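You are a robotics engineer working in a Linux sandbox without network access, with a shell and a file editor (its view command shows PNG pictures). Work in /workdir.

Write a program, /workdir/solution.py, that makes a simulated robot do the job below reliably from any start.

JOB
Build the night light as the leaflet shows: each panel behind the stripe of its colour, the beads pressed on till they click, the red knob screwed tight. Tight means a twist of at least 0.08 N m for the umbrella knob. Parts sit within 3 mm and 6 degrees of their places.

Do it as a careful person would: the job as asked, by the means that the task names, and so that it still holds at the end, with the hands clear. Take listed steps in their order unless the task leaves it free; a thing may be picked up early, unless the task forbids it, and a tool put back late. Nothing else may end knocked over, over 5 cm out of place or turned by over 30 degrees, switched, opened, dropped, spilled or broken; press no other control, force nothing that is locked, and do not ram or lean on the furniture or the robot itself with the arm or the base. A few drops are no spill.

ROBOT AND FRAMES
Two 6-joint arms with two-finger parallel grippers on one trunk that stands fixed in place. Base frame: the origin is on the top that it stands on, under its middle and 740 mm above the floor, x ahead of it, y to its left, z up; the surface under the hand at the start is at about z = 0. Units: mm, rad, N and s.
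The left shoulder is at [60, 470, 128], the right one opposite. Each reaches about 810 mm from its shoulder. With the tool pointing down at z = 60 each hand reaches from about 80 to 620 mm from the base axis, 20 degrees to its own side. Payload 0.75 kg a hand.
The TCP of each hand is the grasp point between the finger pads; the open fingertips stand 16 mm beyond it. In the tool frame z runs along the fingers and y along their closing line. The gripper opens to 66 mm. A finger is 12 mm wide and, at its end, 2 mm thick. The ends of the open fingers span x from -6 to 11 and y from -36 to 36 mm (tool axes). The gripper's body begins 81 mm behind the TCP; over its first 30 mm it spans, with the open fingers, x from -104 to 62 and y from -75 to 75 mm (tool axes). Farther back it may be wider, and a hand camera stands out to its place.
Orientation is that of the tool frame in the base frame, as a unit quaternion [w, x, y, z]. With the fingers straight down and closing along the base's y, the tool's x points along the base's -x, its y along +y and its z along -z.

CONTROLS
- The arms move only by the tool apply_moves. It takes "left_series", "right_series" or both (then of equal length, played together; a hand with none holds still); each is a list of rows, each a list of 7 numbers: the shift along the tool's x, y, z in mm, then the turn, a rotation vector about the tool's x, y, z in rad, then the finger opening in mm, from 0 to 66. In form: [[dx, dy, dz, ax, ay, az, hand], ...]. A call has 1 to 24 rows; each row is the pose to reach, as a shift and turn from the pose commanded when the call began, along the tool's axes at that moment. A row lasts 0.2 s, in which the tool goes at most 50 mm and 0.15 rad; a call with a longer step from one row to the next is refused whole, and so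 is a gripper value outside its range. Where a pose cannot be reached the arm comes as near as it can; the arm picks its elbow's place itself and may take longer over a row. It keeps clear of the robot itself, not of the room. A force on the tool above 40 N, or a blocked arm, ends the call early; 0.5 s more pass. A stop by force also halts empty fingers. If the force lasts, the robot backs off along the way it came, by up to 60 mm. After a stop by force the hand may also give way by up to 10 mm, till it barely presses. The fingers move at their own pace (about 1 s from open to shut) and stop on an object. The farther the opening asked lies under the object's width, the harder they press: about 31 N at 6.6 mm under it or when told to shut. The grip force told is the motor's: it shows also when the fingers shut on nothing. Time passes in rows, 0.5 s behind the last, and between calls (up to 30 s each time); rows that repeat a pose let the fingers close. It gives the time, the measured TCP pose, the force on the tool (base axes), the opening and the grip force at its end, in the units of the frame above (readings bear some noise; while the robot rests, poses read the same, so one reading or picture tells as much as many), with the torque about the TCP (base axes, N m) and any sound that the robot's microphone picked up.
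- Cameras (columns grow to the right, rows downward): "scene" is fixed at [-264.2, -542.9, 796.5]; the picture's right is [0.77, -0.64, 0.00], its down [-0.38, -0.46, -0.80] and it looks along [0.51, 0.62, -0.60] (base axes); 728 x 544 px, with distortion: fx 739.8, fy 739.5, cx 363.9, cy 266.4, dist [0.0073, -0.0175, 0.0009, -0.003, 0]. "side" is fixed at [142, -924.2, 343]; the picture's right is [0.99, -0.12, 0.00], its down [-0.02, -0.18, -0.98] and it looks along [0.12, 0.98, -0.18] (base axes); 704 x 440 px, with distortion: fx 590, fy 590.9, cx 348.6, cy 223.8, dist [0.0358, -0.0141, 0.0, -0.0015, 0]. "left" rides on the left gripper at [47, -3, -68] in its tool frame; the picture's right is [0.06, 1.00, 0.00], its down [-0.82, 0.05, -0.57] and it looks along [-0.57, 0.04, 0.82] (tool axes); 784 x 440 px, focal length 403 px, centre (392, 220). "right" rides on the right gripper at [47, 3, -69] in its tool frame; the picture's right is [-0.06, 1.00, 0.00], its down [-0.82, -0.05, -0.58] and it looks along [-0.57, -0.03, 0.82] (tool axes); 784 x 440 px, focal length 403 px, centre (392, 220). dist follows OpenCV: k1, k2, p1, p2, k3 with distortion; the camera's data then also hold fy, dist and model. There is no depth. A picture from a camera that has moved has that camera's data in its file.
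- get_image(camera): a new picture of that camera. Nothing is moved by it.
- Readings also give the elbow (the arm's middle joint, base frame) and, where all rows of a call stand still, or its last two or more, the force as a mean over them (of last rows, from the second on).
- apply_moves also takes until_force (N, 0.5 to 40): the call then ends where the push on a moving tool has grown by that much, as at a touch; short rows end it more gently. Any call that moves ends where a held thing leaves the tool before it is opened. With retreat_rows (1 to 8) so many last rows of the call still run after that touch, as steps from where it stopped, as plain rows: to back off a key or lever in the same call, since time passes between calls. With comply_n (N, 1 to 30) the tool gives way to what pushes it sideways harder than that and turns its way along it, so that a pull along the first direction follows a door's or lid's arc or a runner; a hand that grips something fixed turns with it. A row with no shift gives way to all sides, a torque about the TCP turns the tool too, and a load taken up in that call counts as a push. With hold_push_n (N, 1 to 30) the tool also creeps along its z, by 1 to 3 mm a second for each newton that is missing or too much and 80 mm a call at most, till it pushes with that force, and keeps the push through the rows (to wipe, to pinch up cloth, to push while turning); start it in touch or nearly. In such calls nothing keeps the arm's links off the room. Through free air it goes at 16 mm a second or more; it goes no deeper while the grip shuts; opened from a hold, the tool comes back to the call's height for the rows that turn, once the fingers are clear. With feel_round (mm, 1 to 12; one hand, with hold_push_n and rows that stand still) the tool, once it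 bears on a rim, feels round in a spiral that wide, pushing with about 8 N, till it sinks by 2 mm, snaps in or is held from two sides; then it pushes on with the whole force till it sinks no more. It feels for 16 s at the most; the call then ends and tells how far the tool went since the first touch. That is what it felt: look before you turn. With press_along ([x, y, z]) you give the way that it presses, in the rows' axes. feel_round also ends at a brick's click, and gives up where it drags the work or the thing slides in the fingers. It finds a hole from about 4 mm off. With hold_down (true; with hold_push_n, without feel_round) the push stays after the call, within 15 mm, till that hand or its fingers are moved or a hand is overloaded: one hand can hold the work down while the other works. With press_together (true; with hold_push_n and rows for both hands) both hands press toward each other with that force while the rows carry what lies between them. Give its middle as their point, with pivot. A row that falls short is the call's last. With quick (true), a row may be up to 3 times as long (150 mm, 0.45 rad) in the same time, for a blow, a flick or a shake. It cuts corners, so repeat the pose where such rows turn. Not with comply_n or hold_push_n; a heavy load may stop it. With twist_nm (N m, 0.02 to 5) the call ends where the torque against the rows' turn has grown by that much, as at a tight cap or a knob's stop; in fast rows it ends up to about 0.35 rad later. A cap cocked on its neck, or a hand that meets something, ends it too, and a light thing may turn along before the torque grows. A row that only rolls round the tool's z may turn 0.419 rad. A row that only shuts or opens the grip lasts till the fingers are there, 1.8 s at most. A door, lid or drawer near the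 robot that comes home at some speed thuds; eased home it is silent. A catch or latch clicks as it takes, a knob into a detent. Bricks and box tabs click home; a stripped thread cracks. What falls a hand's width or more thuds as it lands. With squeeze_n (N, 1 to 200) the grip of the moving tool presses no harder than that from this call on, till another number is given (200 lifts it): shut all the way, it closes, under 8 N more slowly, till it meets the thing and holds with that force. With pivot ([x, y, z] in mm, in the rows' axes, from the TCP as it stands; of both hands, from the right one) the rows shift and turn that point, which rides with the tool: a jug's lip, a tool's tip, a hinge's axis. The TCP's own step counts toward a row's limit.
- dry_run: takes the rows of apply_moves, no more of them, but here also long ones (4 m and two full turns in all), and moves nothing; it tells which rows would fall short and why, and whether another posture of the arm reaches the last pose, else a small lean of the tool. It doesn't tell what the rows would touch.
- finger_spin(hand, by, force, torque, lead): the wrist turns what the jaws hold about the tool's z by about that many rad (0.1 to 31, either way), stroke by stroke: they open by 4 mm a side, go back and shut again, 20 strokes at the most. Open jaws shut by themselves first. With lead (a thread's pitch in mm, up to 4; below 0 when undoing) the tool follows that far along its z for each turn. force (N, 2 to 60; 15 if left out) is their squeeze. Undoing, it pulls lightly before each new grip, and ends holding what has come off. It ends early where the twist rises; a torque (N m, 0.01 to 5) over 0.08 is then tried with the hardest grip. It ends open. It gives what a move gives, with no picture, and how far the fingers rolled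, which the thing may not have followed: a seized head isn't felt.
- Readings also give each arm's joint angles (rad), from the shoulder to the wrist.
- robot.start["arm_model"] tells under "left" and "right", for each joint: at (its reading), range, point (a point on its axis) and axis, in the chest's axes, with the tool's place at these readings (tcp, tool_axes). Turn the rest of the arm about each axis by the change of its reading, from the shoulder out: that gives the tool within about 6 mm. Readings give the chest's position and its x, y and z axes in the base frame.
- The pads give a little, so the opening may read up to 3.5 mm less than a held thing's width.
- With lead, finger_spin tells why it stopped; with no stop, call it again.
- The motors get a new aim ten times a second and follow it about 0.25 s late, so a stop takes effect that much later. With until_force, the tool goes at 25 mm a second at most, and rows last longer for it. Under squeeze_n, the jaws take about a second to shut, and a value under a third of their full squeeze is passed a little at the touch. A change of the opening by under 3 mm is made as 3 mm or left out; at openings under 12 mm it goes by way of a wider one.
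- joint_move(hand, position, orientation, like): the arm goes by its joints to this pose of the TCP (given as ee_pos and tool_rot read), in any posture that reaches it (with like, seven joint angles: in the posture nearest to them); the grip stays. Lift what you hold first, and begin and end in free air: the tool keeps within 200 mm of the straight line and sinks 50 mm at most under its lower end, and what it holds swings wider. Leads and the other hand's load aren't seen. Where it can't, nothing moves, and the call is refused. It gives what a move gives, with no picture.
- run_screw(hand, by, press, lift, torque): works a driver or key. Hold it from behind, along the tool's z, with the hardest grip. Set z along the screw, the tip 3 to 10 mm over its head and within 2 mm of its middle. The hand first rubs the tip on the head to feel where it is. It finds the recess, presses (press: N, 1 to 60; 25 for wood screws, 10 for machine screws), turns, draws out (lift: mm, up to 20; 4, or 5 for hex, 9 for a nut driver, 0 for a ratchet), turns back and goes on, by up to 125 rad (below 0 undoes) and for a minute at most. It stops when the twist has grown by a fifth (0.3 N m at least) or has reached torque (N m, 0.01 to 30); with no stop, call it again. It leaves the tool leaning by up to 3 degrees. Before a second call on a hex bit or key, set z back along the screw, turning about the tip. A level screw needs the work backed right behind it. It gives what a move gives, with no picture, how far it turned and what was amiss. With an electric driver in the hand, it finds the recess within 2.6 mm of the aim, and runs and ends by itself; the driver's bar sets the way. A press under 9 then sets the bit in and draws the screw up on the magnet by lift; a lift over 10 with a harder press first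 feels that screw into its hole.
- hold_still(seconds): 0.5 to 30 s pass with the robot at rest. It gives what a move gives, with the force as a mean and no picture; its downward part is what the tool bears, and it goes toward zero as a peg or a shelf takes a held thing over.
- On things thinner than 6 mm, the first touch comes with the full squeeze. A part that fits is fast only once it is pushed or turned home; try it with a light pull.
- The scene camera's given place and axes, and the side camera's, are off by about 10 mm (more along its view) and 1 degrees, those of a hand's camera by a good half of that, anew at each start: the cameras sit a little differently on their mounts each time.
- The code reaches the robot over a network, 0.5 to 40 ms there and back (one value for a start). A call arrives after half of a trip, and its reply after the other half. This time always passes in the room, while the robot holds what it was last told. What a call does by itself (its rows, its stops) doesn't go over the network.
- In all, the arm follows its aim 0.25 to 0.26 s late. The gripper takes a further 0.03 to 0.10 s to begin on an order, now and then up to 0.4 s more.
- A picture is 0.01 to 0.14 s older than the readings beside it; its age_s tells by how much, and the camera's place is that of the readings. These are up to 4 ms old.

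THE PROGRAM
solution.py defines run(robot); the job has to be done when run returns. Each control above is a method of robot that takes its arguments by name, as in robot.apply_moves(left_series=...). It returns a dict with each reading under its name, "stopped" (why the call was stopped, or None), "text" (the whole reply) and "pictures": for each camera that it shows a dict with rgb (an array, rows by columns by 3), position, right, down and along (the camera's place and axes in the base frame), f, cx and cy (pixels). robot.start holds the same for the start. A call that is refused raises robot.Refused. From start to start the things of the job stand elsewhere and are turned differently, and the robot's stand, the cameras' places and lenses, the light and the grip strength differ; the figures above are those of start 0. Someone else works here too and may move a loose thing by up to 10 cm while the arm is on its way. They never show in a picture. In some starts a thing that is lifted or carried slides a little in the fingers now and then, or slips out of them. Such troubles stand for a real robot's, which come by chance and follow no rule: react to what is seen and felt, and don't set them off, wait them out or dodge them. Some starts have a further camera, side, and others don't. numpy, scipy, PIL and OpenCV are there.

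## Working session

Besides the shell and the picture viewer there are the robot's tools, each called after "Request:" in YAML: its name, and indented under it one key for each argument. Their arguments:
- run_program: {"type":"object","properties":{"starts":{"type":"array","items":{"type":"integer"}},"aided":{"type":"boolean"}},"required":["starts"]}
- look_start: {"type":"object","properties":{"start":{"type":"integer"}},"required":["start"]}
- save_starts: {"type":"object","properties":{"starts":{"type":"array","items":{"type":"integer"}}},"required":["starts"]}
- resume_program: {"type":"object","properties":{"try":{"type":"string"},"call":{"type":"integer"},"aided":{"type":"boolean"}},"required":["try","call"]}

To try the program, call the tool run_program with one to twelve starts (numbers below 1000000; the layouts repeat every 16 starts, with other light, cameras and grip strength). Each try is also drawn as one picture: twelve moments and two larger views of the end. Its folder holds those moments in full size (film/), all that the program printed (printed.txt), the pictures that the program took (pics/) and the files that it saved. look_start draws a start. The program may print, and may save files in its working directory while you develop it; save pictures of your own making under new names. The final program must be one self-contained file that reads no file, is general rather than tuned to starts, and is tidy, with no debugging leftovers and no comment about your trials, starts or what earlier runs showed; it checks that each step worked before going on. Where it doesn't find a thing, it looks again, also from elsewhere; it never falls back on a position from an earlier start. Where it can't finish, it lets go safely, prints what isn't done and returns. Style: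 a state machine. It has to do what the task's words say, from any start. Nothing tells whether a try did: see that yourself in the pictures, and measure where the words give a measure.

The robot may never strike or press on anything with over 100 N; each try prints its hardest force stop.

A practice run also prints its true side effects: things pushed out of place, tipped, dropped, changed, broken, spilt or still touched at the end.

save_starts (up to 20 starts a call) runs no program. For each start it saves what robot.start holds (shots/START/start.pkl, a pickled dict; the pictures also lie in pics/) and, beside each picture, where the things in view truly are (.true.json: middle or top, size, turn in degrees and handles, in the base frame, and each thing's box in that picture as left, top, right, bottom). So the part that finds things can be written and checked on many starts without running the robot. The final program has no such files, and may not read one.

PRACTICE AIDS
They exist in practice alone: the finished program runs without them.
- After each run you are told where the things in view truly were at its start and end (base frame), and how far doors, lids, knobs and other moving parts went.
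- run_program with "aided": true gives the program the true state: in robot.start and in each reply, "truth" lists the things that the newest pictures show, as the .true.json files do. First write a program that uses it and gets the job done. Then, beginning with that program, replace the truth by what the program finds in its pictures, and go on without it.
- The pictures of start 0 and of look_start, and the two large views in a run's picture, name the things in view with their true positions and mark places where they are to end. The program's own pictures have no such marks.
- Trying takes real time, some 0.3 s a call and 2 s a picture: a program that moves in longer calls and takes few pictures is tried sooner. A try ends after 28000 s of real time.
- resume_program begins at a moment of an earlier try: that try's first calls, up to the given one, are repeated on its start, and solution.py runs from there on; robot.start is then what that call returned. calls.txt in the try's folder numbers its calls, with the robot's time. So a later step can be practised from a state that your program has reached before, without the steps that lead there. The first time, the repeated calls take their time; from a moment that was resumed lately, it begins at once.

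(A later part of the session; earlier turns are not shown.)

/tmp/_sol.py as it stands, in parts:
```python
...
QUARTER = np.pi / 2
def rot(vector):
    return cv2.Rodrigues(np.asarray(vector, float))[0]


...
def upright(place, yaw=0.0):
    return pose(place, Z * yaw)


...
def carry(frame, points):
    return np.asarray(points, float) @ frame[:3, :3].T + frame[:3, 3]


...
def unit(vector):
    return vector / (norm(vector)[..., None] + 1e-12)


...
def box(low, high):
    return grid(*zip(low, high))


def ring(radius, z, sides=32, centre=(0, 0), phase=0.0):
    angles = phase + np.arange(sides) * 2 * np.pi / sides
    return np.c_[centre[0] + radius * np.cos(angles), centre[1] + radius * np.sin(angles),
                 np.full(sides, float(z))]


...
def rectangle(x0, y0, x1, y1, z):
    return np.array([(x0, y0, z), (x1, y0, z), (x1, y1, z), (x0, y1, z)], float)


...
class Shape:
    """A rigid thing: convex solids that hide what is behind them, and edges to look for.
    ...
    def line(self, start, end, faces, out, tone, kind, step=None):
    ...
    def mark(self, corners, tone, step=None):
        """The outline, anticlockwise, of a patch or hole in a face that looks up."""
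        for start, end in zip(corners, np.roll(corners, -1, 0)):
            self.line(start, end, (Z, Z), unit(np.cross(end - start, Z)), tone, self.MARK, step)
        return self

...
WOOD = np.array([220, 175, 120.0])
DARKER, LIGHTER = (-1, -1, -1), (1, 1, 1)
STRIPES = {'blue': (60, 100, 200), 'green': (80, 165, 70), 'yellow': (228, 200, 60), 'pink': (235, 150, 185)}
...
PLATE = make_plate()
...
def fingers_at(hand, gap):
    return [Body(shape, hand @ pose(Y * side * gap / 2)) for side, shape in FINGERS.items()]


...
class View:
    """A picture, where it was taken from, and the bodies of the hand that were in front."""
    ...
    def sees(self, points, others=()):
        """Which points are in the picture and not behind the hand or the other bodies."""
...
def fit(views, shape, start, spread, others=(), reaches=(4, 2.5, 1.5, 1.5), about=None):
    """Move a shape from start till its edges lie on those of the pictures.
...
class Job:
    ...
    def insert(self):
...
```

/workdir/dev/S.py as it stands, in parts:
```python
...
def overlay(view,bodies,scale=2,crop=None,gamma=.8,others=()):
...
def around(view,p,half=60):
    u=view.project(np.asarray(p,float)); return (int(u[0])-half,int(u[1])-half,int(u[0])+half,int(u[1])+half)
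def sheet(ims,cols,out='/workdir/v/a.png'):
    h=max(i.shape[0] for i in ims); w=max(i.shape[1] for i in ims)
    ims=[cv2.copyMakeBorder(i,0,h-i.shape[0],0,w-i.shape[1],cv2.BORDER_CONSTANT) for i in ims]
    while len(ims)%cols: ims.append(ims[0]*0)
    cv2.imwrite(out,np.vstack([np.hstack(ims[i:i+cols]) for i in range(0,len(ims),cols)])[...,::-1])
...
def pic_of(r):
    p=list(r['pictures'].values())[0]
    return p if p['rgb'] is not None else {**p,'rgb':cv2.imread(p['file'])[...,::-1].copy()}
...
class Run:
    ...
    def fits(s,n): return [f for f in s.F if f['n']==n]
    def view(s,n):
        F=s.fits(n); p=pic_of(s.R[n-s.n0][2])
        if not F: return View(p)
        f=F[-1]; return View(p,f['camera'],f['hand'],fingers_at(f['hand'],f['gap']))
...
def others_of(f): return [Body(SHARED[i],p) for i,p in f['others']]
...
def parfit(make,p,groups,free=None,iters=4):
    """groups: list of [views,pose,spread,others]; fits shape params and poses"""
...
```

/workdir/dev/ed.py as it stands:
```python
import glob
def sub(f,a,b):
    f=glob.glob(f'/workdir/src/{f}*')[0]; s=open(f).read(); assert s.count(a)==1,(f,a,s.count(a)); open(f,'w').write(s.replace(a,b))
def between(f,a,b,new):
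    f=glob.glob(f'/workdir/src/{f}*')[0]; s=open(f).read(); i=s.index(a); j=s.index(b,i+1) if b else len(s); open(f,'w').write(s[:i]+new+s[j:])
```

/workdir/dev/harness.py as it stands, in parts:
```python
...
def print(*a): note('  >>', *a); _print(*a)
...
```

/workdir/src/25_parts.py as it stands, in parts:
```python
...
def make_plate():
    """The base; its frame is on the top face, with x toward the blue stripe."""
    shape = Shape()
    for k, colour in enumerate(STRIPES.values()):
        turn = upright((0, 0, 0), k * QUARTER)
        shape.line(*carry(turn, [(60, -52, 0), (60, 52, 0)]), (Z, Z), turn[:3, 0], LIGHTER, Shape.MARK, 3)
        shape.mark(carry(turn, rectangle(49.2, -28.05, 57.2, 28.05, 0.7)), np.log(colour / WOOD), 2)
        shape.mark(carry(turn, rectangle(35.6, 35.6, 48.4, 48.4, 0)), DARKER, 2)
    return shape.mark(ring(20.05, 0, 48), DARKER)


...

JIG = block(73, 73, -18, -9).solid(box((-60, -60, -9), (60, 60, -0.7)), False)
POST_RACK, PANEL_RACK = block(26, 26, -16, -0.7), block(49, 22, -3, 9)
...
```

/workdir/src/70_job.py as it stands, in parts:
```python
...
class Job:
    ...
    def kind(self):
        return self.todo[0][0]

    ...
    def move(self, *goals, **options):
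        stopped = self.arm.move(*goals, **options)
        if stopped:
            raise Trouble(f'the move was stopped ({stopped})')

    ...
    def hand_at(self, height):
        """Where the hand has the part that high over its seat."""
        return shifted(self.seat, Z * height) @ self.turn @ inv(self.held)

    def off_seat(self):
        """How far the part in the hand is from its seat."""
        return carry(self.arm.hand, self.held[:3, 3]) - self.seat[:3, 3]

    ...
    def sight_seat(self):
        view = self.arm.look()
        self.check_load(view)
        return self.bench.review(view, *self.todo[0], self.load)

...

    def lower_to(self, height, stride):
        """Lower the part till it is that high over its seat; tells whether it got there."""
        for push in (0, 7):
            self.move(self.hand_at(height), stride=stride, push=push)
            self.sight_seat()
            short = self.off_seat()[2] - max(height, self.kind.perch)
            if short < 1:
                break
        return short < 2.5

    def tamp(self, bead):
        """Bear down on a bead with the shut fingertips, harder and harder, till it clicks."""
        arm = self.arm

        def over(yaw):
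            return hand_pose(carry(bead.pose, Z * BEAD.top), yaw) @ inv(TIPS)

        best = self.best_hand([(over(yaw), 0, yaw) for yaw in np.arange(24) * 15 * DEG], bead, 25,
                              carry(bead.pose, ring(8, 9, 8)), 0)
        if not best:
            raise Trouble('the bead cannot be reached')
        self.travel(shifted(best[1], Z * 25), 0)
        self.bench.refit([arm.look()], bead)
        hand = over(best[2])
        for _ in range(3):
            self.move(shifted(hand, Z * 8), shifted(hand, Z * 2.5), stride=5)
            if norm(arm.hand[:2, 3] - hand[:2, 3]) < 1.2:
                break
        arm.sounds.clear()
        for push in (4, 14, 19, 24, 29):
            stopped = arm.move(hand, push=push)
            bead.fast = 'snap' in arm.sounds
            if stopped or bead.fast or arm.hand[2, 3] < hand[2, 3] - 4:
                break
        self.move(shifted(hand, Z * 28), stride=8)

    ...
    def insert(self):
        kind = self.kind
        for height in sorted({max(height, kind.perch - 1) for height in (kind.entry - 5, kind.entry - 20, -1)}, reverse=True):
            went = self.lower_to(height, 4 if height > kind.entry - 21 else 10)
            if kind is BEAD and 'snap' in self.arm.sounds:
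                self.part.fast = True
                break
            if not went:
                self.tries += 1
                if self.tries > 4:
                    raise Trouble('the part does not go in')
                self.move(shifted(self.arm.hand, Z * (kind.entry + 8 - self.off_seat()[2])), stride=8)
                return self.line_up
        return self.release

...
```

```bash
cd /workdir && cat dev/harness.py dev/S.py dev/build.py dev/show.py dev/t24.py dev/t22.py; ls runs | tail -12
```

```text
# ======================= development harness =======================
import pickle as _pk, os as _os, time as _tm, zlib as _zl, base64 as _b64, sys as _sys, traceback as _tb
np.set_printoptions(precision=2, suppress=True, linewidth=200)
_RESUME = None
_STOP = None
_LOG = []
def note(*a):
    line = ' '.join(str(x) for x in a); _LOG.append(line)
    with open('trace.txt', 'a') as f: f.write(line + '\n')
_print = print
def print(*a): note('  >>', *a); _print(*a)
class Rec:
    def __init__(s, robot):
        s._r = robot; s.start = robot.start; s.Refused = robot.Refused; s.n = 0
        s.f = open('rec.pkl', 'wb'); s._put(('start', {}, robot.start))
    def _put(s, item):
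        _pk.dump(item, s.f); s.f.flush()
    def __getattr__(s, name):
        fn = getattr(s._r, name)
        def call(**kw):
            s.n += 1
            try: r = fn(**kw)
            except s.Refused as e:
                s._put((name, kw, ('refused', str(e)))); note('REFUSED', s.n, e); raise
            if name == 'get_image': s._put((name, kw, {**r, 'pictures': {c: {**p, 'rgb': None} for c, p in r['pictures'].items()}}))
            else:
                s._put((name, kw, r)); p = prose(r)
                if r['stopped'] or p or name not in ('apply_moves', 'joint_move') or len(kw) > 1 and name == 'apply_moves': note('  !!', s.n, name, r['stopped'], p)
            return r
        return call
def prose(r): return ' | '.join(l for l in r['text'].splitlines() if not l.startswith(('left_', 'right_', 'chest', 'time_s', 'left joints', 'right joints')))
def six(t): return (np.r_[t[:3], t[3:] / DEG]).round(2)
def _name(shape):
    for k in (POST, *PANELS, LIGHT, ROOF, BEAD, KNOB):
        if k.shape is shape: return k.name
    return 'plate' if shape is PLATE else 'other'
_SHARED = [PLATE, JIG, TRUNK, ARM_FOOT] + [x for k in (POST, *PANELS, LIGHT, ROOF, BEAD, KNOB) for x in (k, k.shape, k.rack) if x is not None]
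_CLASSES = {c.__name__: c for c in (Job, Arm, Bench, Part, Chain, Calibration, Friction, Body, Fit)}
def _dump(job, state, robot):
    import io
    class P(_pk.Pickler):
        def persistent_id(s, o):
            if o is robot: return ('robot',)
            if isinstance(o, View): return ('none',)
            if isinstance(o, type) and o.__name__ in _CLASSES: return ('class', o.__name__)
            if isinstance(o, dict) and 'text' in o and 'stopped' in o and 'pictures' in o: return ('reply', {k: v for k, v in o.items() if k != 'pictures'})
            for i, x in enumerate(_SHARED):
                if o is x: return ('shared', i)
        def reducer_override(s, o):
            if type(o) in (Body, Fit): return type(o), tuple(o)
            return NotImplemented
    b = io.BytesIO(); P(b, 2).dump((job, state)); return b.getvalue()
def _load(data, robot):
    import io
    class U(_pk.Unpickler):
        def persistent_load(s, p): return {'robot': lambda: robot, 'none': lambda: None, 'class': lambda: _CLASSES[p[1]], 'reply': lambda: p[1], 'shared': lambda: _SHARED[p[1]]}[p[0]]()
    return U(io.BytesIO(data)).load()
_FITS = []
def _instrument(robot, job):
    global fit
    plain = fit; look = Arm.look; move = Arm.move
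    def fit(views, shape, start, spread, others=(), *a, **k):
        f = plain(views, shape, start, spread, others, *a, **k)
        if getattr(views[-1], 'n', None) and job.bench and _sys._getframe(2).f_code.co_name != 'discover':
            v = views[-1]; about = v.hand @ PADS if _sys._getframe(1).f_code.co_name in ('check_load', '<listcomp>') else start
            note(f'    fit#{v.n} {_sys._getframe(1).f_code.co_name} {_name(shape)} v{len(views)} s{f.share:.2f} n{f.count}', six(untwist(inv(about) @ f.pose @ inv(start) @ about)))
            _FITS.append(dict(n=v.n, name=_name(shape), start=start, pose=f.pose, camera=v.camera, hand=v.hand, gap=job.arm.gap, others=[(_SHARED.index(b.shape), b.pose) for b in others if any(b.shape is x for x in _SHARED)]))
        return f
    def look2(s):
        v = look(s); v.n = robot.n; return v
    def move2(s, *goals, **k):
        r = move(s, *goals, **k)
        if job.bench:
            e = np.r_[s.hand[:3, 3] - goals[-1][:3, 3], untwist(s.hand @ inv(goals[-1]))[3:]]
            who = _sys._getframe(2 if _sys._getframe(1).f_code.co_name == 'move' else 1).f_code.co_name
            note(f'  move#{robot.n} {who}{k.get("push") or ""} x{len(goals)} to', goals[-1][:3, 3].round(1), 'err', six(e), 'F', s.force, 'gap', s.gap, *(('off', job.off_seat()) if job.held is not None and who not in ('take', 'get_clear') else ()))
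        return r
    Arm.look = look2; Arm.move = move2
def run(robot):
    robot = Rec(robot); t0 = _tm.time()
    if _RESUME:
        job, name, robot.n = *_load(_b64.b64decode(_RESUME[0]), robot), _RESUME[1]; state = getattr(job, name); job.in_hand = []; job.arm.__dict__.setdefault('sounds', [])
        for k, v in Job.__dict__.get('_defaults', {}).items(): job.__dict__.setdefault(k, v)
    else: job = Job(robot); state = job.start
    _instrument(robot, job); _os.makedirs('states', exist_ok=True)
    try:
        while state:
            note(f'== {robot.n} t={job.arm.reply["time_s"]:.0f} real={_tm.time()-t0:.0f} {state.__name__}', *((job.kind.name, job.todo[0][1]) if job.todo else ()))
            open(f'states/{robot.n}_{state.__name__}.pkl', 'wb').write(_dump(job, state.__name__, robot))
            if _STOP and _STOP(job, state.__name__): break
            was = state.__name__
            state = job.step(state) if hasattr(job, 'step') else state()
            if was == 'start' and job.bench:
                note('plate', job.bench.plate[:3, 3], yaw_of(job.bench.plate) / DEG, [(p.kind.name, None if p.pose is None else p.pose[:2, 3].round().tolist()) for p in job.bench.parts])
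    except Exception:
        note(_tb.format_exc()); print(_tb.format_exc()[-600:])
    _pk.dump(_FITS, open('fits.pkl', 'wb'))
    print('left', len(job.todo), 'calls', robot.n, 'sim', job.arm.reply['time_s'], 'real', round(_tm.time() - t0))
import sys; sys.path.insert(0,'/workdir/dev')
import build as _b
open('/tmp/_sol.py','w').write(_b.source())
exec(compile(_b.source(),'/tmp/_sol.py','exec'))
import pickle,glob,json,time
np.set_printoptions(precision=2,suppress=True,linewidth=200)
def qpose(r,side='left'):
    q=r[side+'_tool_rot']; return pose(r[side+'_ee_pos'],Rotation.from_quat([q[1],q[2],q[3],q[0]]).as_matrix())
def overlay(view,bodies,scale=2,crop=None,gamma=.8,others=()):
    im=(255*(np.clip(view.image,0,255)/255.)**gamma).astype('u1')
    x0=y0=0
    if crop is not None:
        x0,y0,x1,y1=[int(v) for v in crop]; p=600; im=cv2.copyMakeBorder(im,p,p,p,p,cv2.BORDER_CONSTANT)[max(y0+p,0):y1+p,max(x0+p,0):x1+p]
    im=cv2.resize(im,None,fx=scale,fy=scale,interpolation=cv2.INTER_CUBIC)
    for sh,fr,*o in bodies:
        e=visible_edges(view,sh,fr,o[0] if o else others)
        if not len(e.points): continue
        tc=inv(view.camera)@fr; px=view.pixels(carry(tc,e.points)); t,hit=match_edges(view,e,tc,1.5); good=hit&(norm(t-px)<.8)
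        for u,g in zip(px,good):
            c=((u-[x0,y0]+.5)*scale-.5); cv2.circle(im,(int(c[0]*16),int(c[1]*16)),16 if scale>2 else 12,(0,255,0) if g else (255,0,255),-1,cv2.LINE_AA,4)
    return im
def around(view,p,half=60):
    u=view.project(np.asarray(p,float)); return (int(u[0])-half,int(u[1])-half,int(u[0])+half,int(u[1])+half)
def sheet(ims,cols,out='/workdir/v/a.png'):
    h=max(i.shape[0] for i in ims); w=max(i.shape[1] for i in ims)
    ims=[cv2.copyMakeBorder(i,0,h-i.shape[0],0,w-i.shape[1],cv2.BORDER_CONSTANT) for i in ims]
    while len(ims)%cols: ims.append(ims[0]*0)
    cv2.imwrite(out,np.vstack([np.hstack(ims[i:i+cols]) for i in range(0,len(ims),cols)])[...,::-1])
def unshave(d,gap=66):
    v=View(dict(rgb=d['rgb'],f=403.4,cx=392,cy=220,position=[0,0,0],right=X,down=Y,along=Z),d['camera'],d['hand'],fingers_at(d['hand'],d.get('gap',gap)))
    v.image=d['rgb'].astype('f4'); return v
PAL=dict(dark=(40,40,40),wood=(200,150,90),yellow=(255,255,0),green=(0,200,0),teal=(0,255,255),blue=(0,0,255),pink=(255,100,220),red=(255,0,0),white=(255,255,255))
def maskpic(v):
    m=colour_masks(v); im=np.full(v.image.shape,120,'u1')
    for k in PAL: im[m[k]>.5]=PAL[k]
    return im
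def rundir(d): return sorted(glob.glob(f'/workdir/runs/{d}*'))[0]
def load_rec(d):
    d=rundir(d); f=open(f'{d}/rec.pkl','rb'); R=[]
    while True:
        try: R.append(pickle.load(f))
        except EOFError: break
    G=[r for n,k,r in R if n=='get_image' and not isinstance(r,tuple)]
    F=sorted([x for x in glob.glob(d+'/pics/*.png') if '/000_' not in x],key=lambda x:int(x.split('/')[-1].split('_')[0]))
    if G and any(p['rgb'] is None for p in G[0]['pictures'].values()):
        for r,x in zip(G,F[-len(G):]):
            for p in r['pictures'].values(): p['file']=x
    return R
def pic_of(r):
    p=list(r['pictures'].values())[0]
    return p if p['rgb'] is not None else {**p,'rgb':cv2.imread(p['file'])[...,::-1].copy()}
KINDS={k.name:k for k in (POST,*PANELS,LIGHT,ROOF,BEAD,KNOB)}
SHARED=[PLATE, JIG, TRUNK, ARM_FOOT] + [x for k in (POST, *PANELS, LIGHT, ROOF, BEAD, KNOB) for x in (k, k.shape, k.rack) if x is not None]
class Run:
    def __init__(s,d):
        s.R=load_rec(d); s.F=pickle.load(open(rundir(d)+'/fits.pkl','rb')); s.n0=int(open(rundir(d)+'/trace.txt').readline().split()[1])
    def fits(s,n): return [f for f in s.F if f['n']==n]
    def view(s,n):
        F=s.fits(n); p=pic_of(s.R[n-s.n0][2])
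        if not F: return View(p)
        f=F[-1]; return View(p,f['camera'],f['hand'],fingers_at(f['hand'],f['gap']))
def shape_of(f): return PLATE if f['name'] in ('plate','other') else KINDS[f['name']].shape
def others_of(f): return [Body(SHARED[i],p) for i,p in f['others']]
def prose(r): return ' | '.join(l for l in r['text'].splitlines() if not l.startswith(('left_', 'right_', 'chest', 'time_s','left joints','right joints')))
class ReplayEnd(BaseException): pass
class Replay:
    class Refused(Exception): pass
    def __init__(s,d,stop=None): s.R=load_rec(d); s.start=s.R[0][2]; s.n=0; s.stop=stop
    def __getattr__(s,name):
        def call(**kw):
            s.n+=1
            if s.n>=len(s.R) or (s.stop and s.n>s.stop): raise ReplayEnd('end')
            n,k,r=s.R[s.n]
            if n!=name: raise ReplayEnd(f'diverged at {s.n}: {n} vs {name}')
            if isinstance(r,tuple): raise s.Refused(r[1])
            if n=='get_image': r={**r,'pictures':{c:pic_of(r) for c in r['pictures']}}
            return r
        return call
from scipy.spatial import cKDTree
def parfit(make,p,groups,free=None,iters=4):
    """groups: list of [views,pose,spread,others]; fits shape params and poses"""
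    p=dict(p); free=free or list(p)
    for it in range(iters):
        sh=make(**p); alts=[make(**{**p,k:p[k]+.05}) for k in free]; n=len(free); H=np.eye(n)*1.; g=np.zeros(n); tot=[]
        for G in groups:
            f=fit(G[0],sh,G[1],G[2],G[3],reaches=(4,2.5,2) if it<2 else (2,1.5)); G[1]=f.pose; A=[];r=[]
            for v in G[0]:
                e=visible_edges(v,sh,f.pose,G[3])
                if not len(e.points): continue
                tc=inv(v.camera)@f.pose; tg,hit=match_edges(v,e,tc,4 if it<2 else 2); P,N,tg=e.points[hit],e.normals[hit],tg[hit]
                if not len(P): continue
                err,Jp=misfit(v,tc,P,N,tg); D=sh.edges[cKDTree(sh.edges[:,:3]).query(P)[1],3:6]; cols=[]
                for a in alts:
                    key=lambda P,D:np.c_[P,3*np.abs(D)]
                    d=a.edges[cKDTree(key(a.edges[:,:3],a.edges[:,3:6])).query(key(P,D))[1],:3]-P; d-=D*(d*D).sum(1)[:,None]; d[norm(d)>.2]=0
                    cols.append((Jp[:,:3]*d).sum(1)/.05)
                A.append(np.c_[np.array(cols).T,Jp]); r.append(err)
            A=np.vstack(A); r=np.concatenate(r); w=1/(1+(r/(1.5 if it<2 else .7))**2)**2; M=A.T@(A*w[:,None]); b=A.T@(w*r); Pi=np.linalg.inv(M[n:,n:]+np.diag(1/np.maximum(G[2],1e-6)**2))
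            H+=M[:n,:n]-M[:n,n:]@Pi@M[n:,:n]; g+=b[:n]-M[:n,n:]@Pi@b[n:]; tot.append(round(f.share,2))
        x=np.linalg.solve(H,g)
        for k,d in zip(free,x): p[k]+=d
    sd=np.sqrt(np.diag(np.linalg.inv(H))); print({k:f'{p[k]:.2f}+-{s:.2f}' for k,s in zip(free,sd)},tot); return p
def truth(st):
    T={}
    for f in glob.glob(f'/workdir/shots/{st%16}/pics/*.true.json'):
        for t in json.load(open(f))['things']: T[(t['name'],tuple(t['centre']))]=t
    return list(T.values())
def load_state(run,name,robot=None):
    """the job as it was at a state of a run"""
    G=globals(); 
    if '_load' not in G:
        src=open('/workdir/dev/harness.py').read(); exec(src[src.index('_SHARED ='):src.index('_FITS = []')].replace('_pk.','pickle.'),G)
    f=sorted(glob.glob(rundir(run)+f'/states/{name}*.pkl'),key=__import__('os').path.getmtime)[0]
    return _load(open(f,'rb').read(),robot)[0]
"""build.py            final build
build.py dev [stop=N] [resume=RUN:CALL] [files]"""
import glob,sys,os,base64
def source(): return ''.join(open(f).read() for f in sorted(glob.glob('/workdir/src/*.py')))
if __name__=='__main__':
    s=source()
    for a in sys.argv[1:]:
        if a=='dev': s+=open('/workdir/dev/harness.py').read()
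        elif a.startswith('stop='): s+=f'\n_STOP=lambda job,name: len(LEAFLET)-len(job.todo)>={a[5:]}\n'
        elif a.startswith('resume='):
            run,call=a[7:].split(':'); f=sorted(glob.glob(f'/workdir/runs/{run}*/states/{call}*.pkl' if '_' in call else f'/workdir/runs/{run}*/states/{call}_*.pkl'),key=os.path.getmtime)[0]; print(f)
            s+=f'\n_RESUME=({base64.b64encode(open(f,"rb").read())!r},{call.split("_")[0]})\n'
        else: s+='\n\n'+open(a).read()
    open('/workdir/solution.py','w').write(s)
    compile(s,'solution.py','exec'); print(len(s.splitlines()),'lines')
# show.py RUN n n ... [c=x0,y0,x1,y1] [s=scale] [raw] [cols=N]
from S import *
r=Run(sys.argv[1]); A=sys.argv[2:]; o=dict(a.split('=') for a in A if '=' in a); crop=[int(x) for x in o['c'].split(',')] if 'c' in o else None; ims=[]
for n in [int(a) for a in A if a.isdigit()]:
    v=r.view(n); last={}
    for f in r.fits(n): last[(f['name'],tuple((f['pose'][:2,3]/25).round()))]=f
    B=[(shape_of(f),v.hand@inv(f['hand'])@f['pose'],[Body(b.shape,v.hand@inv(f['hand'])@b.pose) for b in others_of(f)]) for f in last.values() ]
    for bodies in ([[]] if 'raw' in A else [[],B] if 'both' in A else [B]):
        im=overlay(v,bodies,float(o.get('s',1)),crop,float(o.get('g',.7))); cv2.putText(im,str(n),(4,18),0,.6,(255,255,0),2); ims.append(im)
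sheet(ims,int(o.get('cols',min(len(ims),max(1,1600//ims[0].shape[1])))))
from S import *
r=Run('020_start6')
def make(r=12,c=1,cz=1,top=20,sr=2.9,st=30,sc=.9,hole=3.7,half=53.5,rad=6.5):
    shape = Shape().solid(np.vstack([ring(rad, z, centre=corner) for corner in grid([-half, half], [-half, half]) for z in (0, ROOF_THICKNESS)]))
    for corner in grid([-CORNER, CORNER], [-CORNER, CORNER]):
        shape.mark(ring(hole, ROOF_THICKNESS, 16, corner), DARKER)
    shape.solid(turned((r, ROOF_THICKNESS), (r, top-cz),(r-c,top)),crease=40*DEG)
    return shape.solid(turned((sr, top), (sr, st-sc), (sr-sc, st), sides=16), tone=(-1, 0, 1)).done().mark(ring(r+.05,ROOF_THICKNESS+.05),DARKER)
G=[]
for n in (355,357,360,378,392,397,399,427,430,461):
    f=[f for f in r.fits(n) if f['name']=='roof'][-1]; G.append([[r.view(n)],f['pose'],[3,3,3,.01,.01,.02],others_of(f)])
p=parfit(make,dict(r=12,c=1,cz=1,top=21,sr=2.75,st=30,sc=.9,hole=3.75,half=53.5,rad=6.5),G,free=['r','c','cz','top','sr','st','sc','hole'])
sh=make(**p)
sheet([overlay(g[0][0],[(sh,g[1],g[3])],3,around(g[0][0],carry(g[1],(0,0,20)),80),.7) for g in G[:9:1] if g is not G[0]][:6],3)
# offline: rigid review on recorded pictures
from S import *
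run=sys.argv[1]; r=Run(run)
T=open(rundir(run)+'/trace.txt').read().splitlines()
states=[(int(l.split()[1]),l.split()[4]) for l in T if l.startswith('==')]
plain=fit
def fit(*a,**k):
    global last
    last=plain(*a,**k); return last
import S; S.fit=fit
for i,(n,s) in enumerate(states[:-1]):
    if s not in('line_up','insert','inspect','bring'): continue
    job=load_state(run,f'{n}_{s}'); b=job.bench
    if job.kind in (LIGHT,) or (job.kind is POST and job.todo[0][1]<3): continue
    for m in range(n+1,states[i+1][0]+1):
        F=r.fits(m)
        if not F: continue
        v=r.view(m); held=[f for f in F if f['name']==job.kind.name and np.allclose(f['camera'],F[0]['camera'])]
        g=[f for f in F if not np.allclose(f['hand'],np.eye(4))][0]; v=View(pic_of(r.R[m][2]),g['camera'],g['hand'],fingers_at(g['hand'],g['gap']))
        load=[] if job.held is None else [Body(job.kind.shape,v.hand@held[-1]['pose'])]
        s0=b.seat(*job.todo[0]); t=time.time()
        ok=b.review(v,*job.todo[0],load)
        print(m,s,job.kind.name,job.todo[0][1],ok,round(last.share,2),last.count,b.seat(*job.todo[0])[:3,3],b.seat(*job.todo[0])[:3,3]-s0[:3,3],untwist(b.plate)[3:]/DEG,round(time.time()-t,2))
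    if n>470: break
016_start0
017_start0
018_start0
019_start0
020_start5
020_start6
021_start33
021_start34
021_start35
021_start36
021_start37
021_start38
```

```bash
cd /workdir/dev && grep -n "review other" ../runs/021_start36/trace.txt | head -40; grep -c "" ../runs/021_start3*/trace.txt
```

```text
30:    fit#47 review other v1 s0.79 n242 [ 0.16 -0.12  0.18  0.38 -0.16  0.03]
37:    fit#50 review other v1 s0.86 n266 [-0.34  0.26  0.37 -0.02 -0.48 -0.07]
43:    fit#53 review other v1 s0.86 n269 [-0.14  0.08  0.37 -0.08 -0.49 -0.01]
49:    fit#55 review other v1 s0.81 n250 [-0.29 -0.04  0.07  0.26 -0.4   0.06]
54:    fit#57 review other v1 s0.88 n241 [-0.12 -0.04  0.23  0.1  -0.43 -0.05]
59:    fit#61 review other v1 s0.88 n298 [-0.28  0.22  0.37 -0.04 -0.52 -0.06]
83:    fit#75 review other v1 s0.95 n175 [-0.01 -0.08 -0.    0.   -0.04  0.11]
90:    fit#78 review other v1 s0.92 n173 [-0.08 -0.15 -0.08  0.06 -0.04  0.04]
96:    fit#81 review other v1 s0.93 n174 [-0.02  0.12 -0.03  0.08 -0.03  0.01]
102:    fit#84 review other v1 s0.92 n173 [ 0.06  0.23 -0.02  0.03 -0.04 -0.02]
108:    fit#87 review other v1 s0.98 n170 [ 0.04  0.34  0.1   0.03 -0.05 -0.03]
114:    fit#89 review other v1 s0.92 n171 [ 0.01 -0.15  0.08  0.04 -0.05  0.03]
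119:    fit#91 review other v1 s0.92 n170 [-0.08 -0.11  0.06  0.02 -0.05  0.04]
124:    fit#95 review other v1 s0.99 n151 [ 0.13  0.14  0.17 -0.02 -0.03  0.15]
147:    fit#109 review other v1 s0.77 n275 [-0.04  0.09 -0.21 -0.26 -0.05  0.  ]
154:    fit#112 review other v1 s0.77 n272 [ 0.1   0.38 -0.03 -0.24 -0.04  0.02]
160:    fit#114 review other v1 s0.74 n266 [-0.03 -0.02  0.19 -0.16 -0.08  0.02]
165:    fit#116 review other v1 s0.73 n251 [ 0.22 -0.01  0.08  0.02  0.05 -0.1 ]
170:    fit#120 review other v1 s0.87 n323 [ 0.13 -0.    0.19 -0.08 -0.07  0.11]
195:    fit#134 review other v1 s0.61 n215 [-0.1   0.24 -0.26  0.14  0.1   0.04]
202:    fit#137 review other v1 s0.70 n197 [-0.03  0.02 -0.05 -0.05  0.14  0.08]
207:    fit#139 review other v1 s0.75 n185 [ 0.21 -0.22  0.07 -0.04  0.13  0.  ]
211:    fit#141 review other v1 s0.71 n192 [ 0.    0.24 -0.14 -0.01  0.2   0.08]
219:    fit#145 review other v1 s0.71 n202 [ 0.22 -0.04 -0.09  0.06  0.19  0.02]
225:    fit#147 review other v1 s0.73 n189 [-0.08  0.07  0.06 -0.02  0.21 -0.04]
230:    fit#149 review other v1 s0.75 n189 [ 0.1   0.08  0.05 -0.03  0.2   0.05]
238:    fit#153 review other v1 s0.59 n199 [ 0.47 -0.18 -0.16  0.08  0.14 -0.34]
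244:    fit#156 review other v1 s0.64 n190 [ 0.37  0.02 -0.08  0.03  0.17 -0.05]
250:    fit#159 review other v1 s0.85 n184 [ 0.18 -0.26  0.03 -0.05  0.13  0.01]
256:    fit#162 review other v1 s0.62 n192 [ 0.28 -0.11  0.04  0.05  0.14  0.01]
262:    fit#164 review other v1 s0.80 n182 [0.2  0.08 0.01 0.01 0.21 0.09]
266:    fit#166 review other v1 s0.70 n181 [ 0.27 -0.17  0.39 -0.04  0.11 -0.22]
271:    fit#168 review other v1 s0.75 n142 [ 0.55 -0.46  0.29 -0.06  0.02  0.12]
276:    fit#172 review other v1 s0.87 n366 [ 0.54 -0.03  0.06 -0.05 -0.02 -0.05]
301:    fit#186 review other v1 s0.95 n147 [-0.3  -0.02  0.05 -0.15 -0.14 -0.12]
308:    fit#189 review other v1 s0.97 n152 [-0.04  0.25  0.13 -0.24 -0.27 -0.08]
314:    fit#192 review other v1 s0.95 n155 [-0.49 -0.08  0.17 -0.24 -0.22  0.  ]
320:    fit#195 review other v1 s0.94 n157 [-0.4   0.21  0.07 -0.2  -0.22  0.05]
326:    fit#197 review other v1 s0.95 n151 [-0.23 -0.13  0.16 -0.26 -0.25 -0.08]
331:    fit#199 review other v1 s0.95 n153 [-0.69 -0.07  0.27 -0.23 -0.25 -0.01]
../runs/021_start33/trace.txt:649
../runs/021_start34/trace.txt:790
../runs/021_start35/trace.txt:629
../runs/021_start36/trace.txt:619
../runs/021_start37/trace.txt:813
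../runs/021_start38/trace.txt:1087
```

```bash
cd /workdir/dev && python3 show.py 021_start36 137 both s=2 c=150,0,650,400 cols=2 && echo ok
```

```text
ok
```

View /workdir/v/a.png

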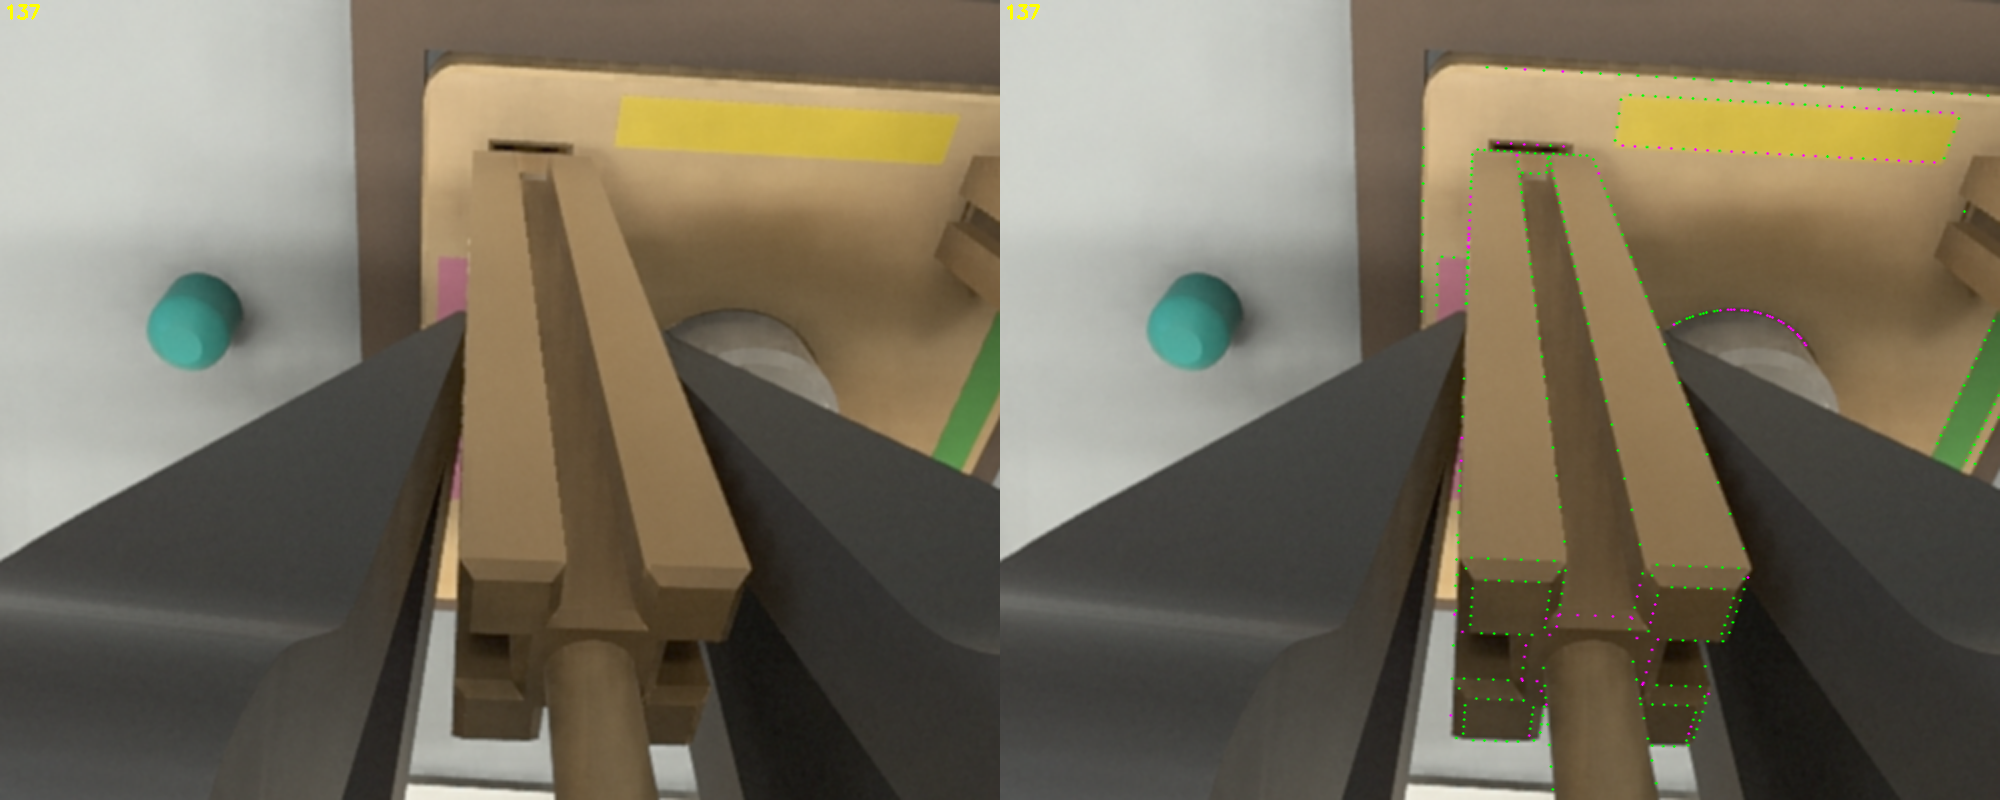

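```bash
cd /workdir/dev && cat > t26.py <<'E'
from S import *
r=Run('021_start36')
ims=[]
for n in (47,50,53,61):
    v=r.view(n); f=[f for f in r.fits(n) if f['name']=='other'][-1]
    for k in range(4):
        p=carry(f['pose'],rot(Z*k*QUARTER)@(46,46,0))
        if v.sees(p[None])[0]: ims.append(overlay(v,[],5,around(v,p,45),.7))
sheet(ims[:8],4)
E
python3 t26.py
```

```text
(no output)
```

View /workdir/v/a.png

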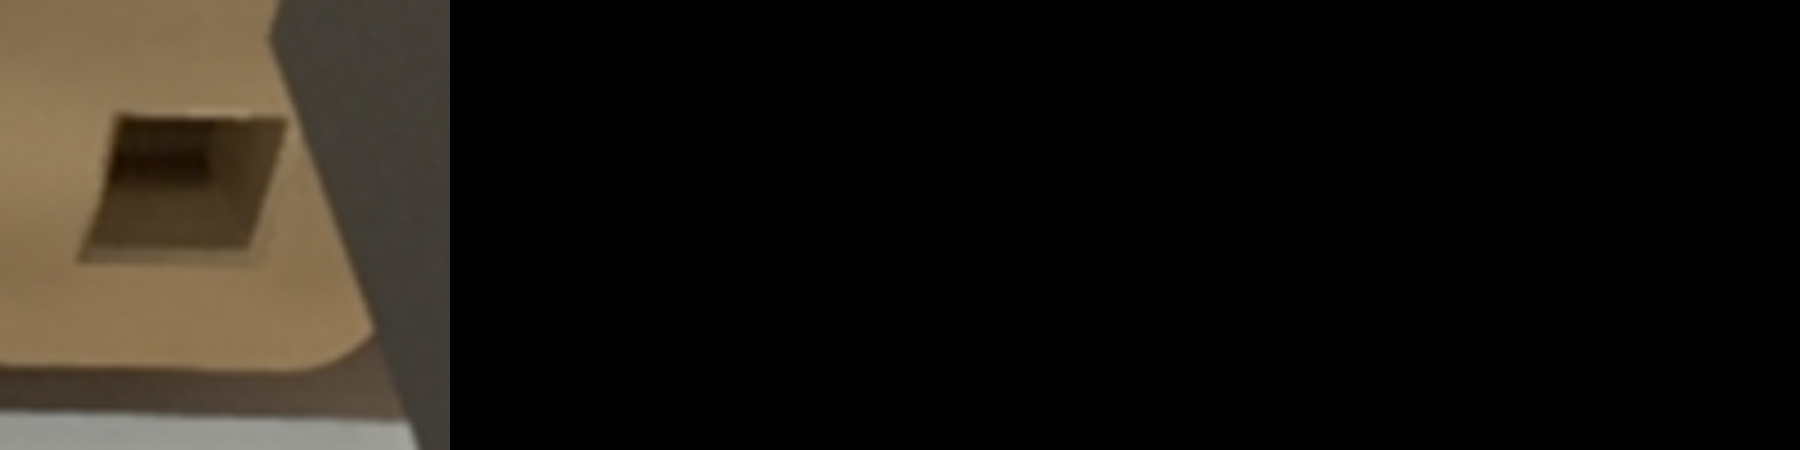

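```bash
cd /workdir/dev && cat > t27.py <<'E'
from S import *
def lip(shape, corners, depth, inward, tone, step=None):
    """corners: outline anticlockwise at the foot of the chamfer"""
    for start, end in zip(corners, np.roll(corners, -1, 0)):
        out = unit(np.cross(end - start, Z))
        wall = -out if inward else out
        slope = unit(wall + Z)
        shape.line(start - Z*depth, end - Z*depth, (slope, wall), out, tone, Shape.MARK, step)
def make(e=60,ez=1,m=6.4,mz=1,p=20.05,pz=.5,s0=49.2,s1=57.2,sl=28.05,sz=.7):
    shape = Shape()
    for k, colour in enumerate(STRIPES.values()):
        turn = upright((0, 0, 0), k * QUARTER)
        shape.line(*carry(turn, [(e, -52, -ez), (e, 52, -ez)]), (Z, Z), turn[:3, 0], LIGHTER, Shape.MARK, 3)
        shape.mark(carry(turn, rectangle(s0, -sl, s1, sl, sz)), np.log(colour / WOOD), 2)
        shape.mark(carry(turn, rectangle(42-m, 42-m, 42+m, 42+m, -mz)), DARKER, 2)
    return shape.mark(ring(p, -pz, 48), DARKER)
G=[]
for run in ('021_start36','021_start33','021_start35','021_start38','020_start5'):
    r=Run(run); ns=sorted({f['n'] for f in r.F if f['name'] in('other','plate') and f['n']<200})
    for n in ns[::3]:
        f=[f for f in r.fits(n) if f['name'] in('other','plate')][-1]
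        v=r.view(n); 
        v=View(pic_of(r.R[n][2]),f['camera'],f['hand'],fingers_at(f['hand'],f['gap']))
        G.append([[v],f['pose'],[2,2,2,.01,.01,.02],others_of(f)])
print(len(G))
import copy
G0=copy.copy([list(g) for g in G])
print('old',[round(fit(g[0],PLATE,g[1],g[2],g[3]).share,2) for g in G])
p=parfit(make,dict(e=60,ez=.5,m=6.4,mz=.5,p=20.05,pz=.3,s0=49.2,s1=57.2,sl=28.05,sz=.3),G,iters=6)
pickle.dump(p,open('/tmp/p.pkl','wb'))
E
python3 t27.py
```

```text
61
old [np.float64(0.85), np.float64(0.83), np.float64(0.94), np.float64(0.92), np.float64(0.92), np.float64(0.79), np.float64(0.87), np.float64(0.74), np.float64(0.74), np.float64(0.72), np.float64(0.77), np.float64(0.87), np.float64(0.95), np.float64(0.96), np.float64(0.92), np.float64(0.86), np.float64(0.93), np.float64(0.99), np.float64(0.82), np.float64(0.86), np.float64(0.77), np.float64(0.97), np.float64(0.97), np.float64(0.99), np.float64(0.84), np.float64(0.86), np.float64(0.94), np.float64(0.84), np.float64(0.94), np.float64(0.99), np.float64(0.73), np.float64(0.85), np.float64(0.76), np.float64(0.86), np.float64(0.96), np.float64(0.97), np.float64(0.95), np.float64(0.86), np.float64(0.93), np.float64(0.97), np.float64(0.91), np.float64(0.91), np.float64(0.89), np.float64(0.9), np.float64(0.91), np.float64(0.7), np.float64(0.69), np.float64(0.75), np.float64(0.69), np.float64(0.8), np.float64(1.0), np.float64(0.96), np.float64(0.76), np.float64(0.89), np.float64(0.94), np.float64(0.97), np.float64(0.78), np.float64(0.79), np.float64(0.74), np.float64(0.69), np.float64(0.82)]
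{'e': '60.08+-0.03', 'ez': '0.32+-0.24', 'm': '6.22+-0.02', 'mz': '0.47+-0.23', 'p': '20.62+-0.02', 'pz': '-0.47+-0.24', 's0': '48.98+-0.03', 's1': '57.01+-0.03', 'sl': '28.01+-0.02', 'sz': '0.72+-0.24'} [np.float64(1.0), np.float64(1.0), np.float64(0.99), np.float64(0.99), np.float64(0.99), np.float64(0.98), np.float64(0.96), np.float64(0.97), np.float64(0.98), np.float64(0.99), np.float64(0.99), np.float64(0.96), np.float64(0.97), np.float64(0.85), np.float64(0.85), np.float64(0.97), np.float64(0.98), np.float64(0.99), np.float64(0.98), np.float64(0.95), np.float64(0.98), np.float64(1.0), np.float64(0.86), np.float64(1.0), np.float64(0.93), np.float64(0.93), np.float64(0.89), np.float64(0.98), np.float64(0.98), np.float64(0.98), np.float64(0.99), np.float64(0.95), np.float64(0.98), np.float64(0.99), np.float64(0.98), np.float64(1.0), np.float64(0.93), np.float64(0.93), np.float64(0.87), np.float64(0.97), np.float64(0.95), np.float64(1.0), np.float64(0.99), np.float64(0.96), np.float64(0.98), np.float64(0.97), np.float64(0.99), np.float64(0.96), np.float64(0.97), np.float64(0.97), np.float64(1.0), np.float64(0.95), np.float64(0.95), np.float64(0.99), np.float64(0.99), np.float64(1.0), np.float64(0.96), np.float64(0.98), np.float64(0.97), np.float64(0.96), np.float64(0.99)]
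```

```bash
cd /workdir/dev && cat > /tmp/e.py <<'E'
import sys; sys.path.insert(0,'/workdir/dev')
from ed import *
sub('25',"box((-60, -60, -9), (60, 60, -0.7))","box((-60, -60, -9), (60, 60, -2.4))")
E
python3 /tmp/e.py && sed -i "s/^print('old'.*//; s/^p=parfit.*/p=parfit(make,dict(e=60,ez=.8,m=6.2,mz=.9,p=20.6,pz=0,s0=49,s1=57,sl=28,sz=.25),G,free=['e','ez','m','mz','p','s0','s1','sl','sz'],iters=6)/" t27.py && python3 t27.py | sed 's/np.float64//g'
```

```text
61
{'e': '60.08+-0.03', 'ez': '0.89+-0.06', 'm': '6.21+-0.01', 'mz': '1.02+-0.07', 'p': '20.66+-0.02', 's0': '48.98+-0.02', 's1': '57.00+-0.03', 'sl': '28.00+-0.02', 'sz': '0.15+-0.06'} [(1.0), (1.0), (0.97), (0.99), (0.99), (0.97), (0.97), (0.97), (0.98), (1.0), (0.99), (0.96), (0.97), (1.0), (0.88), (0.98), (0.98), (0.99), (0.99), (0.95), (0.98), (1.0), (0.97), (1.0), (0.92), (0.93), (0.9), (0.99), (0.98), (0.97), (0.99), (0.96), (0.98), (0.99), (0.96), (1.0), (0.94), (0.94), (0.86), (1.0), (0.95), (1.0), (0.99), (0.96), (0.97), (0.98), (0.99), (0.96), (0.96), (0.97), (1.0), (0.96), (0.96), (1.0), (0.98), (0.99), (0.95), (0.98), (0.98), (0.96), (0.97)]
```

```bash
cd /workdir && cat > /tmp/e.py <<'E'
import sys; sys.path.insert(0,'/workdir/dev')
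from ed import *
sub('25',"box((-60, -60, -9), (60, 60, -2.4))","box((-60, -60, -9), (60, 60, -1.8))")
sub('25',"[(60, -52, 0), (60, 52, 0)]","[(60, -52, -0.9), (60, 52, -0.9)]")
sub('25',"rectangle(49.2, -28.05, 57.2, 28.05, 0.7)","rectangle(49, -28, 57, 28, 0.15)")
sub('25',"rectangle(35.6, 35.6, 48.4, 48.4, 0)","rectangle(35.8, 35.8, 48.2, 48.2, -1)")
sub('25',"ring(20.05, 0, 48)","ring(20.65, 0, 48)")
between('70',"    def lower_to(","    def tamp(",'''    def lower_to(self, height):
        """Lower the part till it is that high over its seat; tells whether it got there."""
        for push in (0, 7):
            far = self.off_seat()[2] - height > 25
            self.arm.move(self.hand_at(height), stride=4, push=push, **({'until_force': 20} if far else {}))
            self.sight_seat()
            short = self.off_seat()[2] - max(height, self.kind.perch)
            if short < 1:
                break
        return short < 2.5

''')
sub('70',"self.lower_to(height, 4 if height > kind.entry - 21 else 10)","self.lower_to(height)")
E
cat dev/ed.py; python3 /tmp/e.py && sed -n 168,186p src/70_job.py && python3 dev/build.py dev
```

```text
import glob
def sub(f,a,b):
    f=glob.glob(f'/workdir/src/{f}*')[0]; s=open(f).read(); assert s.count(a)==1,(f,a,s.count(a)); open(f,'w').write(s.replace(a,b))
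def between(f,a,b,new):
    f=glob.glob(f'/workdir/src/{f}*')[0]; s=open(f).read(); i=s.index(a); j=s.index(b,i+1) if b else len(s); open(f,'w').write(s[:i]+new+s[j:])
                if self.sight_seat():
                    return

    def lower_to(self, height):
        """Lower the part till it is that high over its seat; tells whether it got there."""
        for push in (0, 7):
            far = self.off_seat()[2] - height > 25
            self.arm.move(self.hand_at(height), stride=4, push=push, **({'until_force': 20} if far else {}))
            self.sight_seat()
            short = self.off_seat()[2] - max(height, self.kind.perch)
            if short < 1:
                break
        return short < 2.5

    def tamp(self, bead):
        """Bear down on a bead with the shut fingertips, harder and harder, till it clicks."""
        arm = self.arm

        def over(yaw):
1880 lines
```

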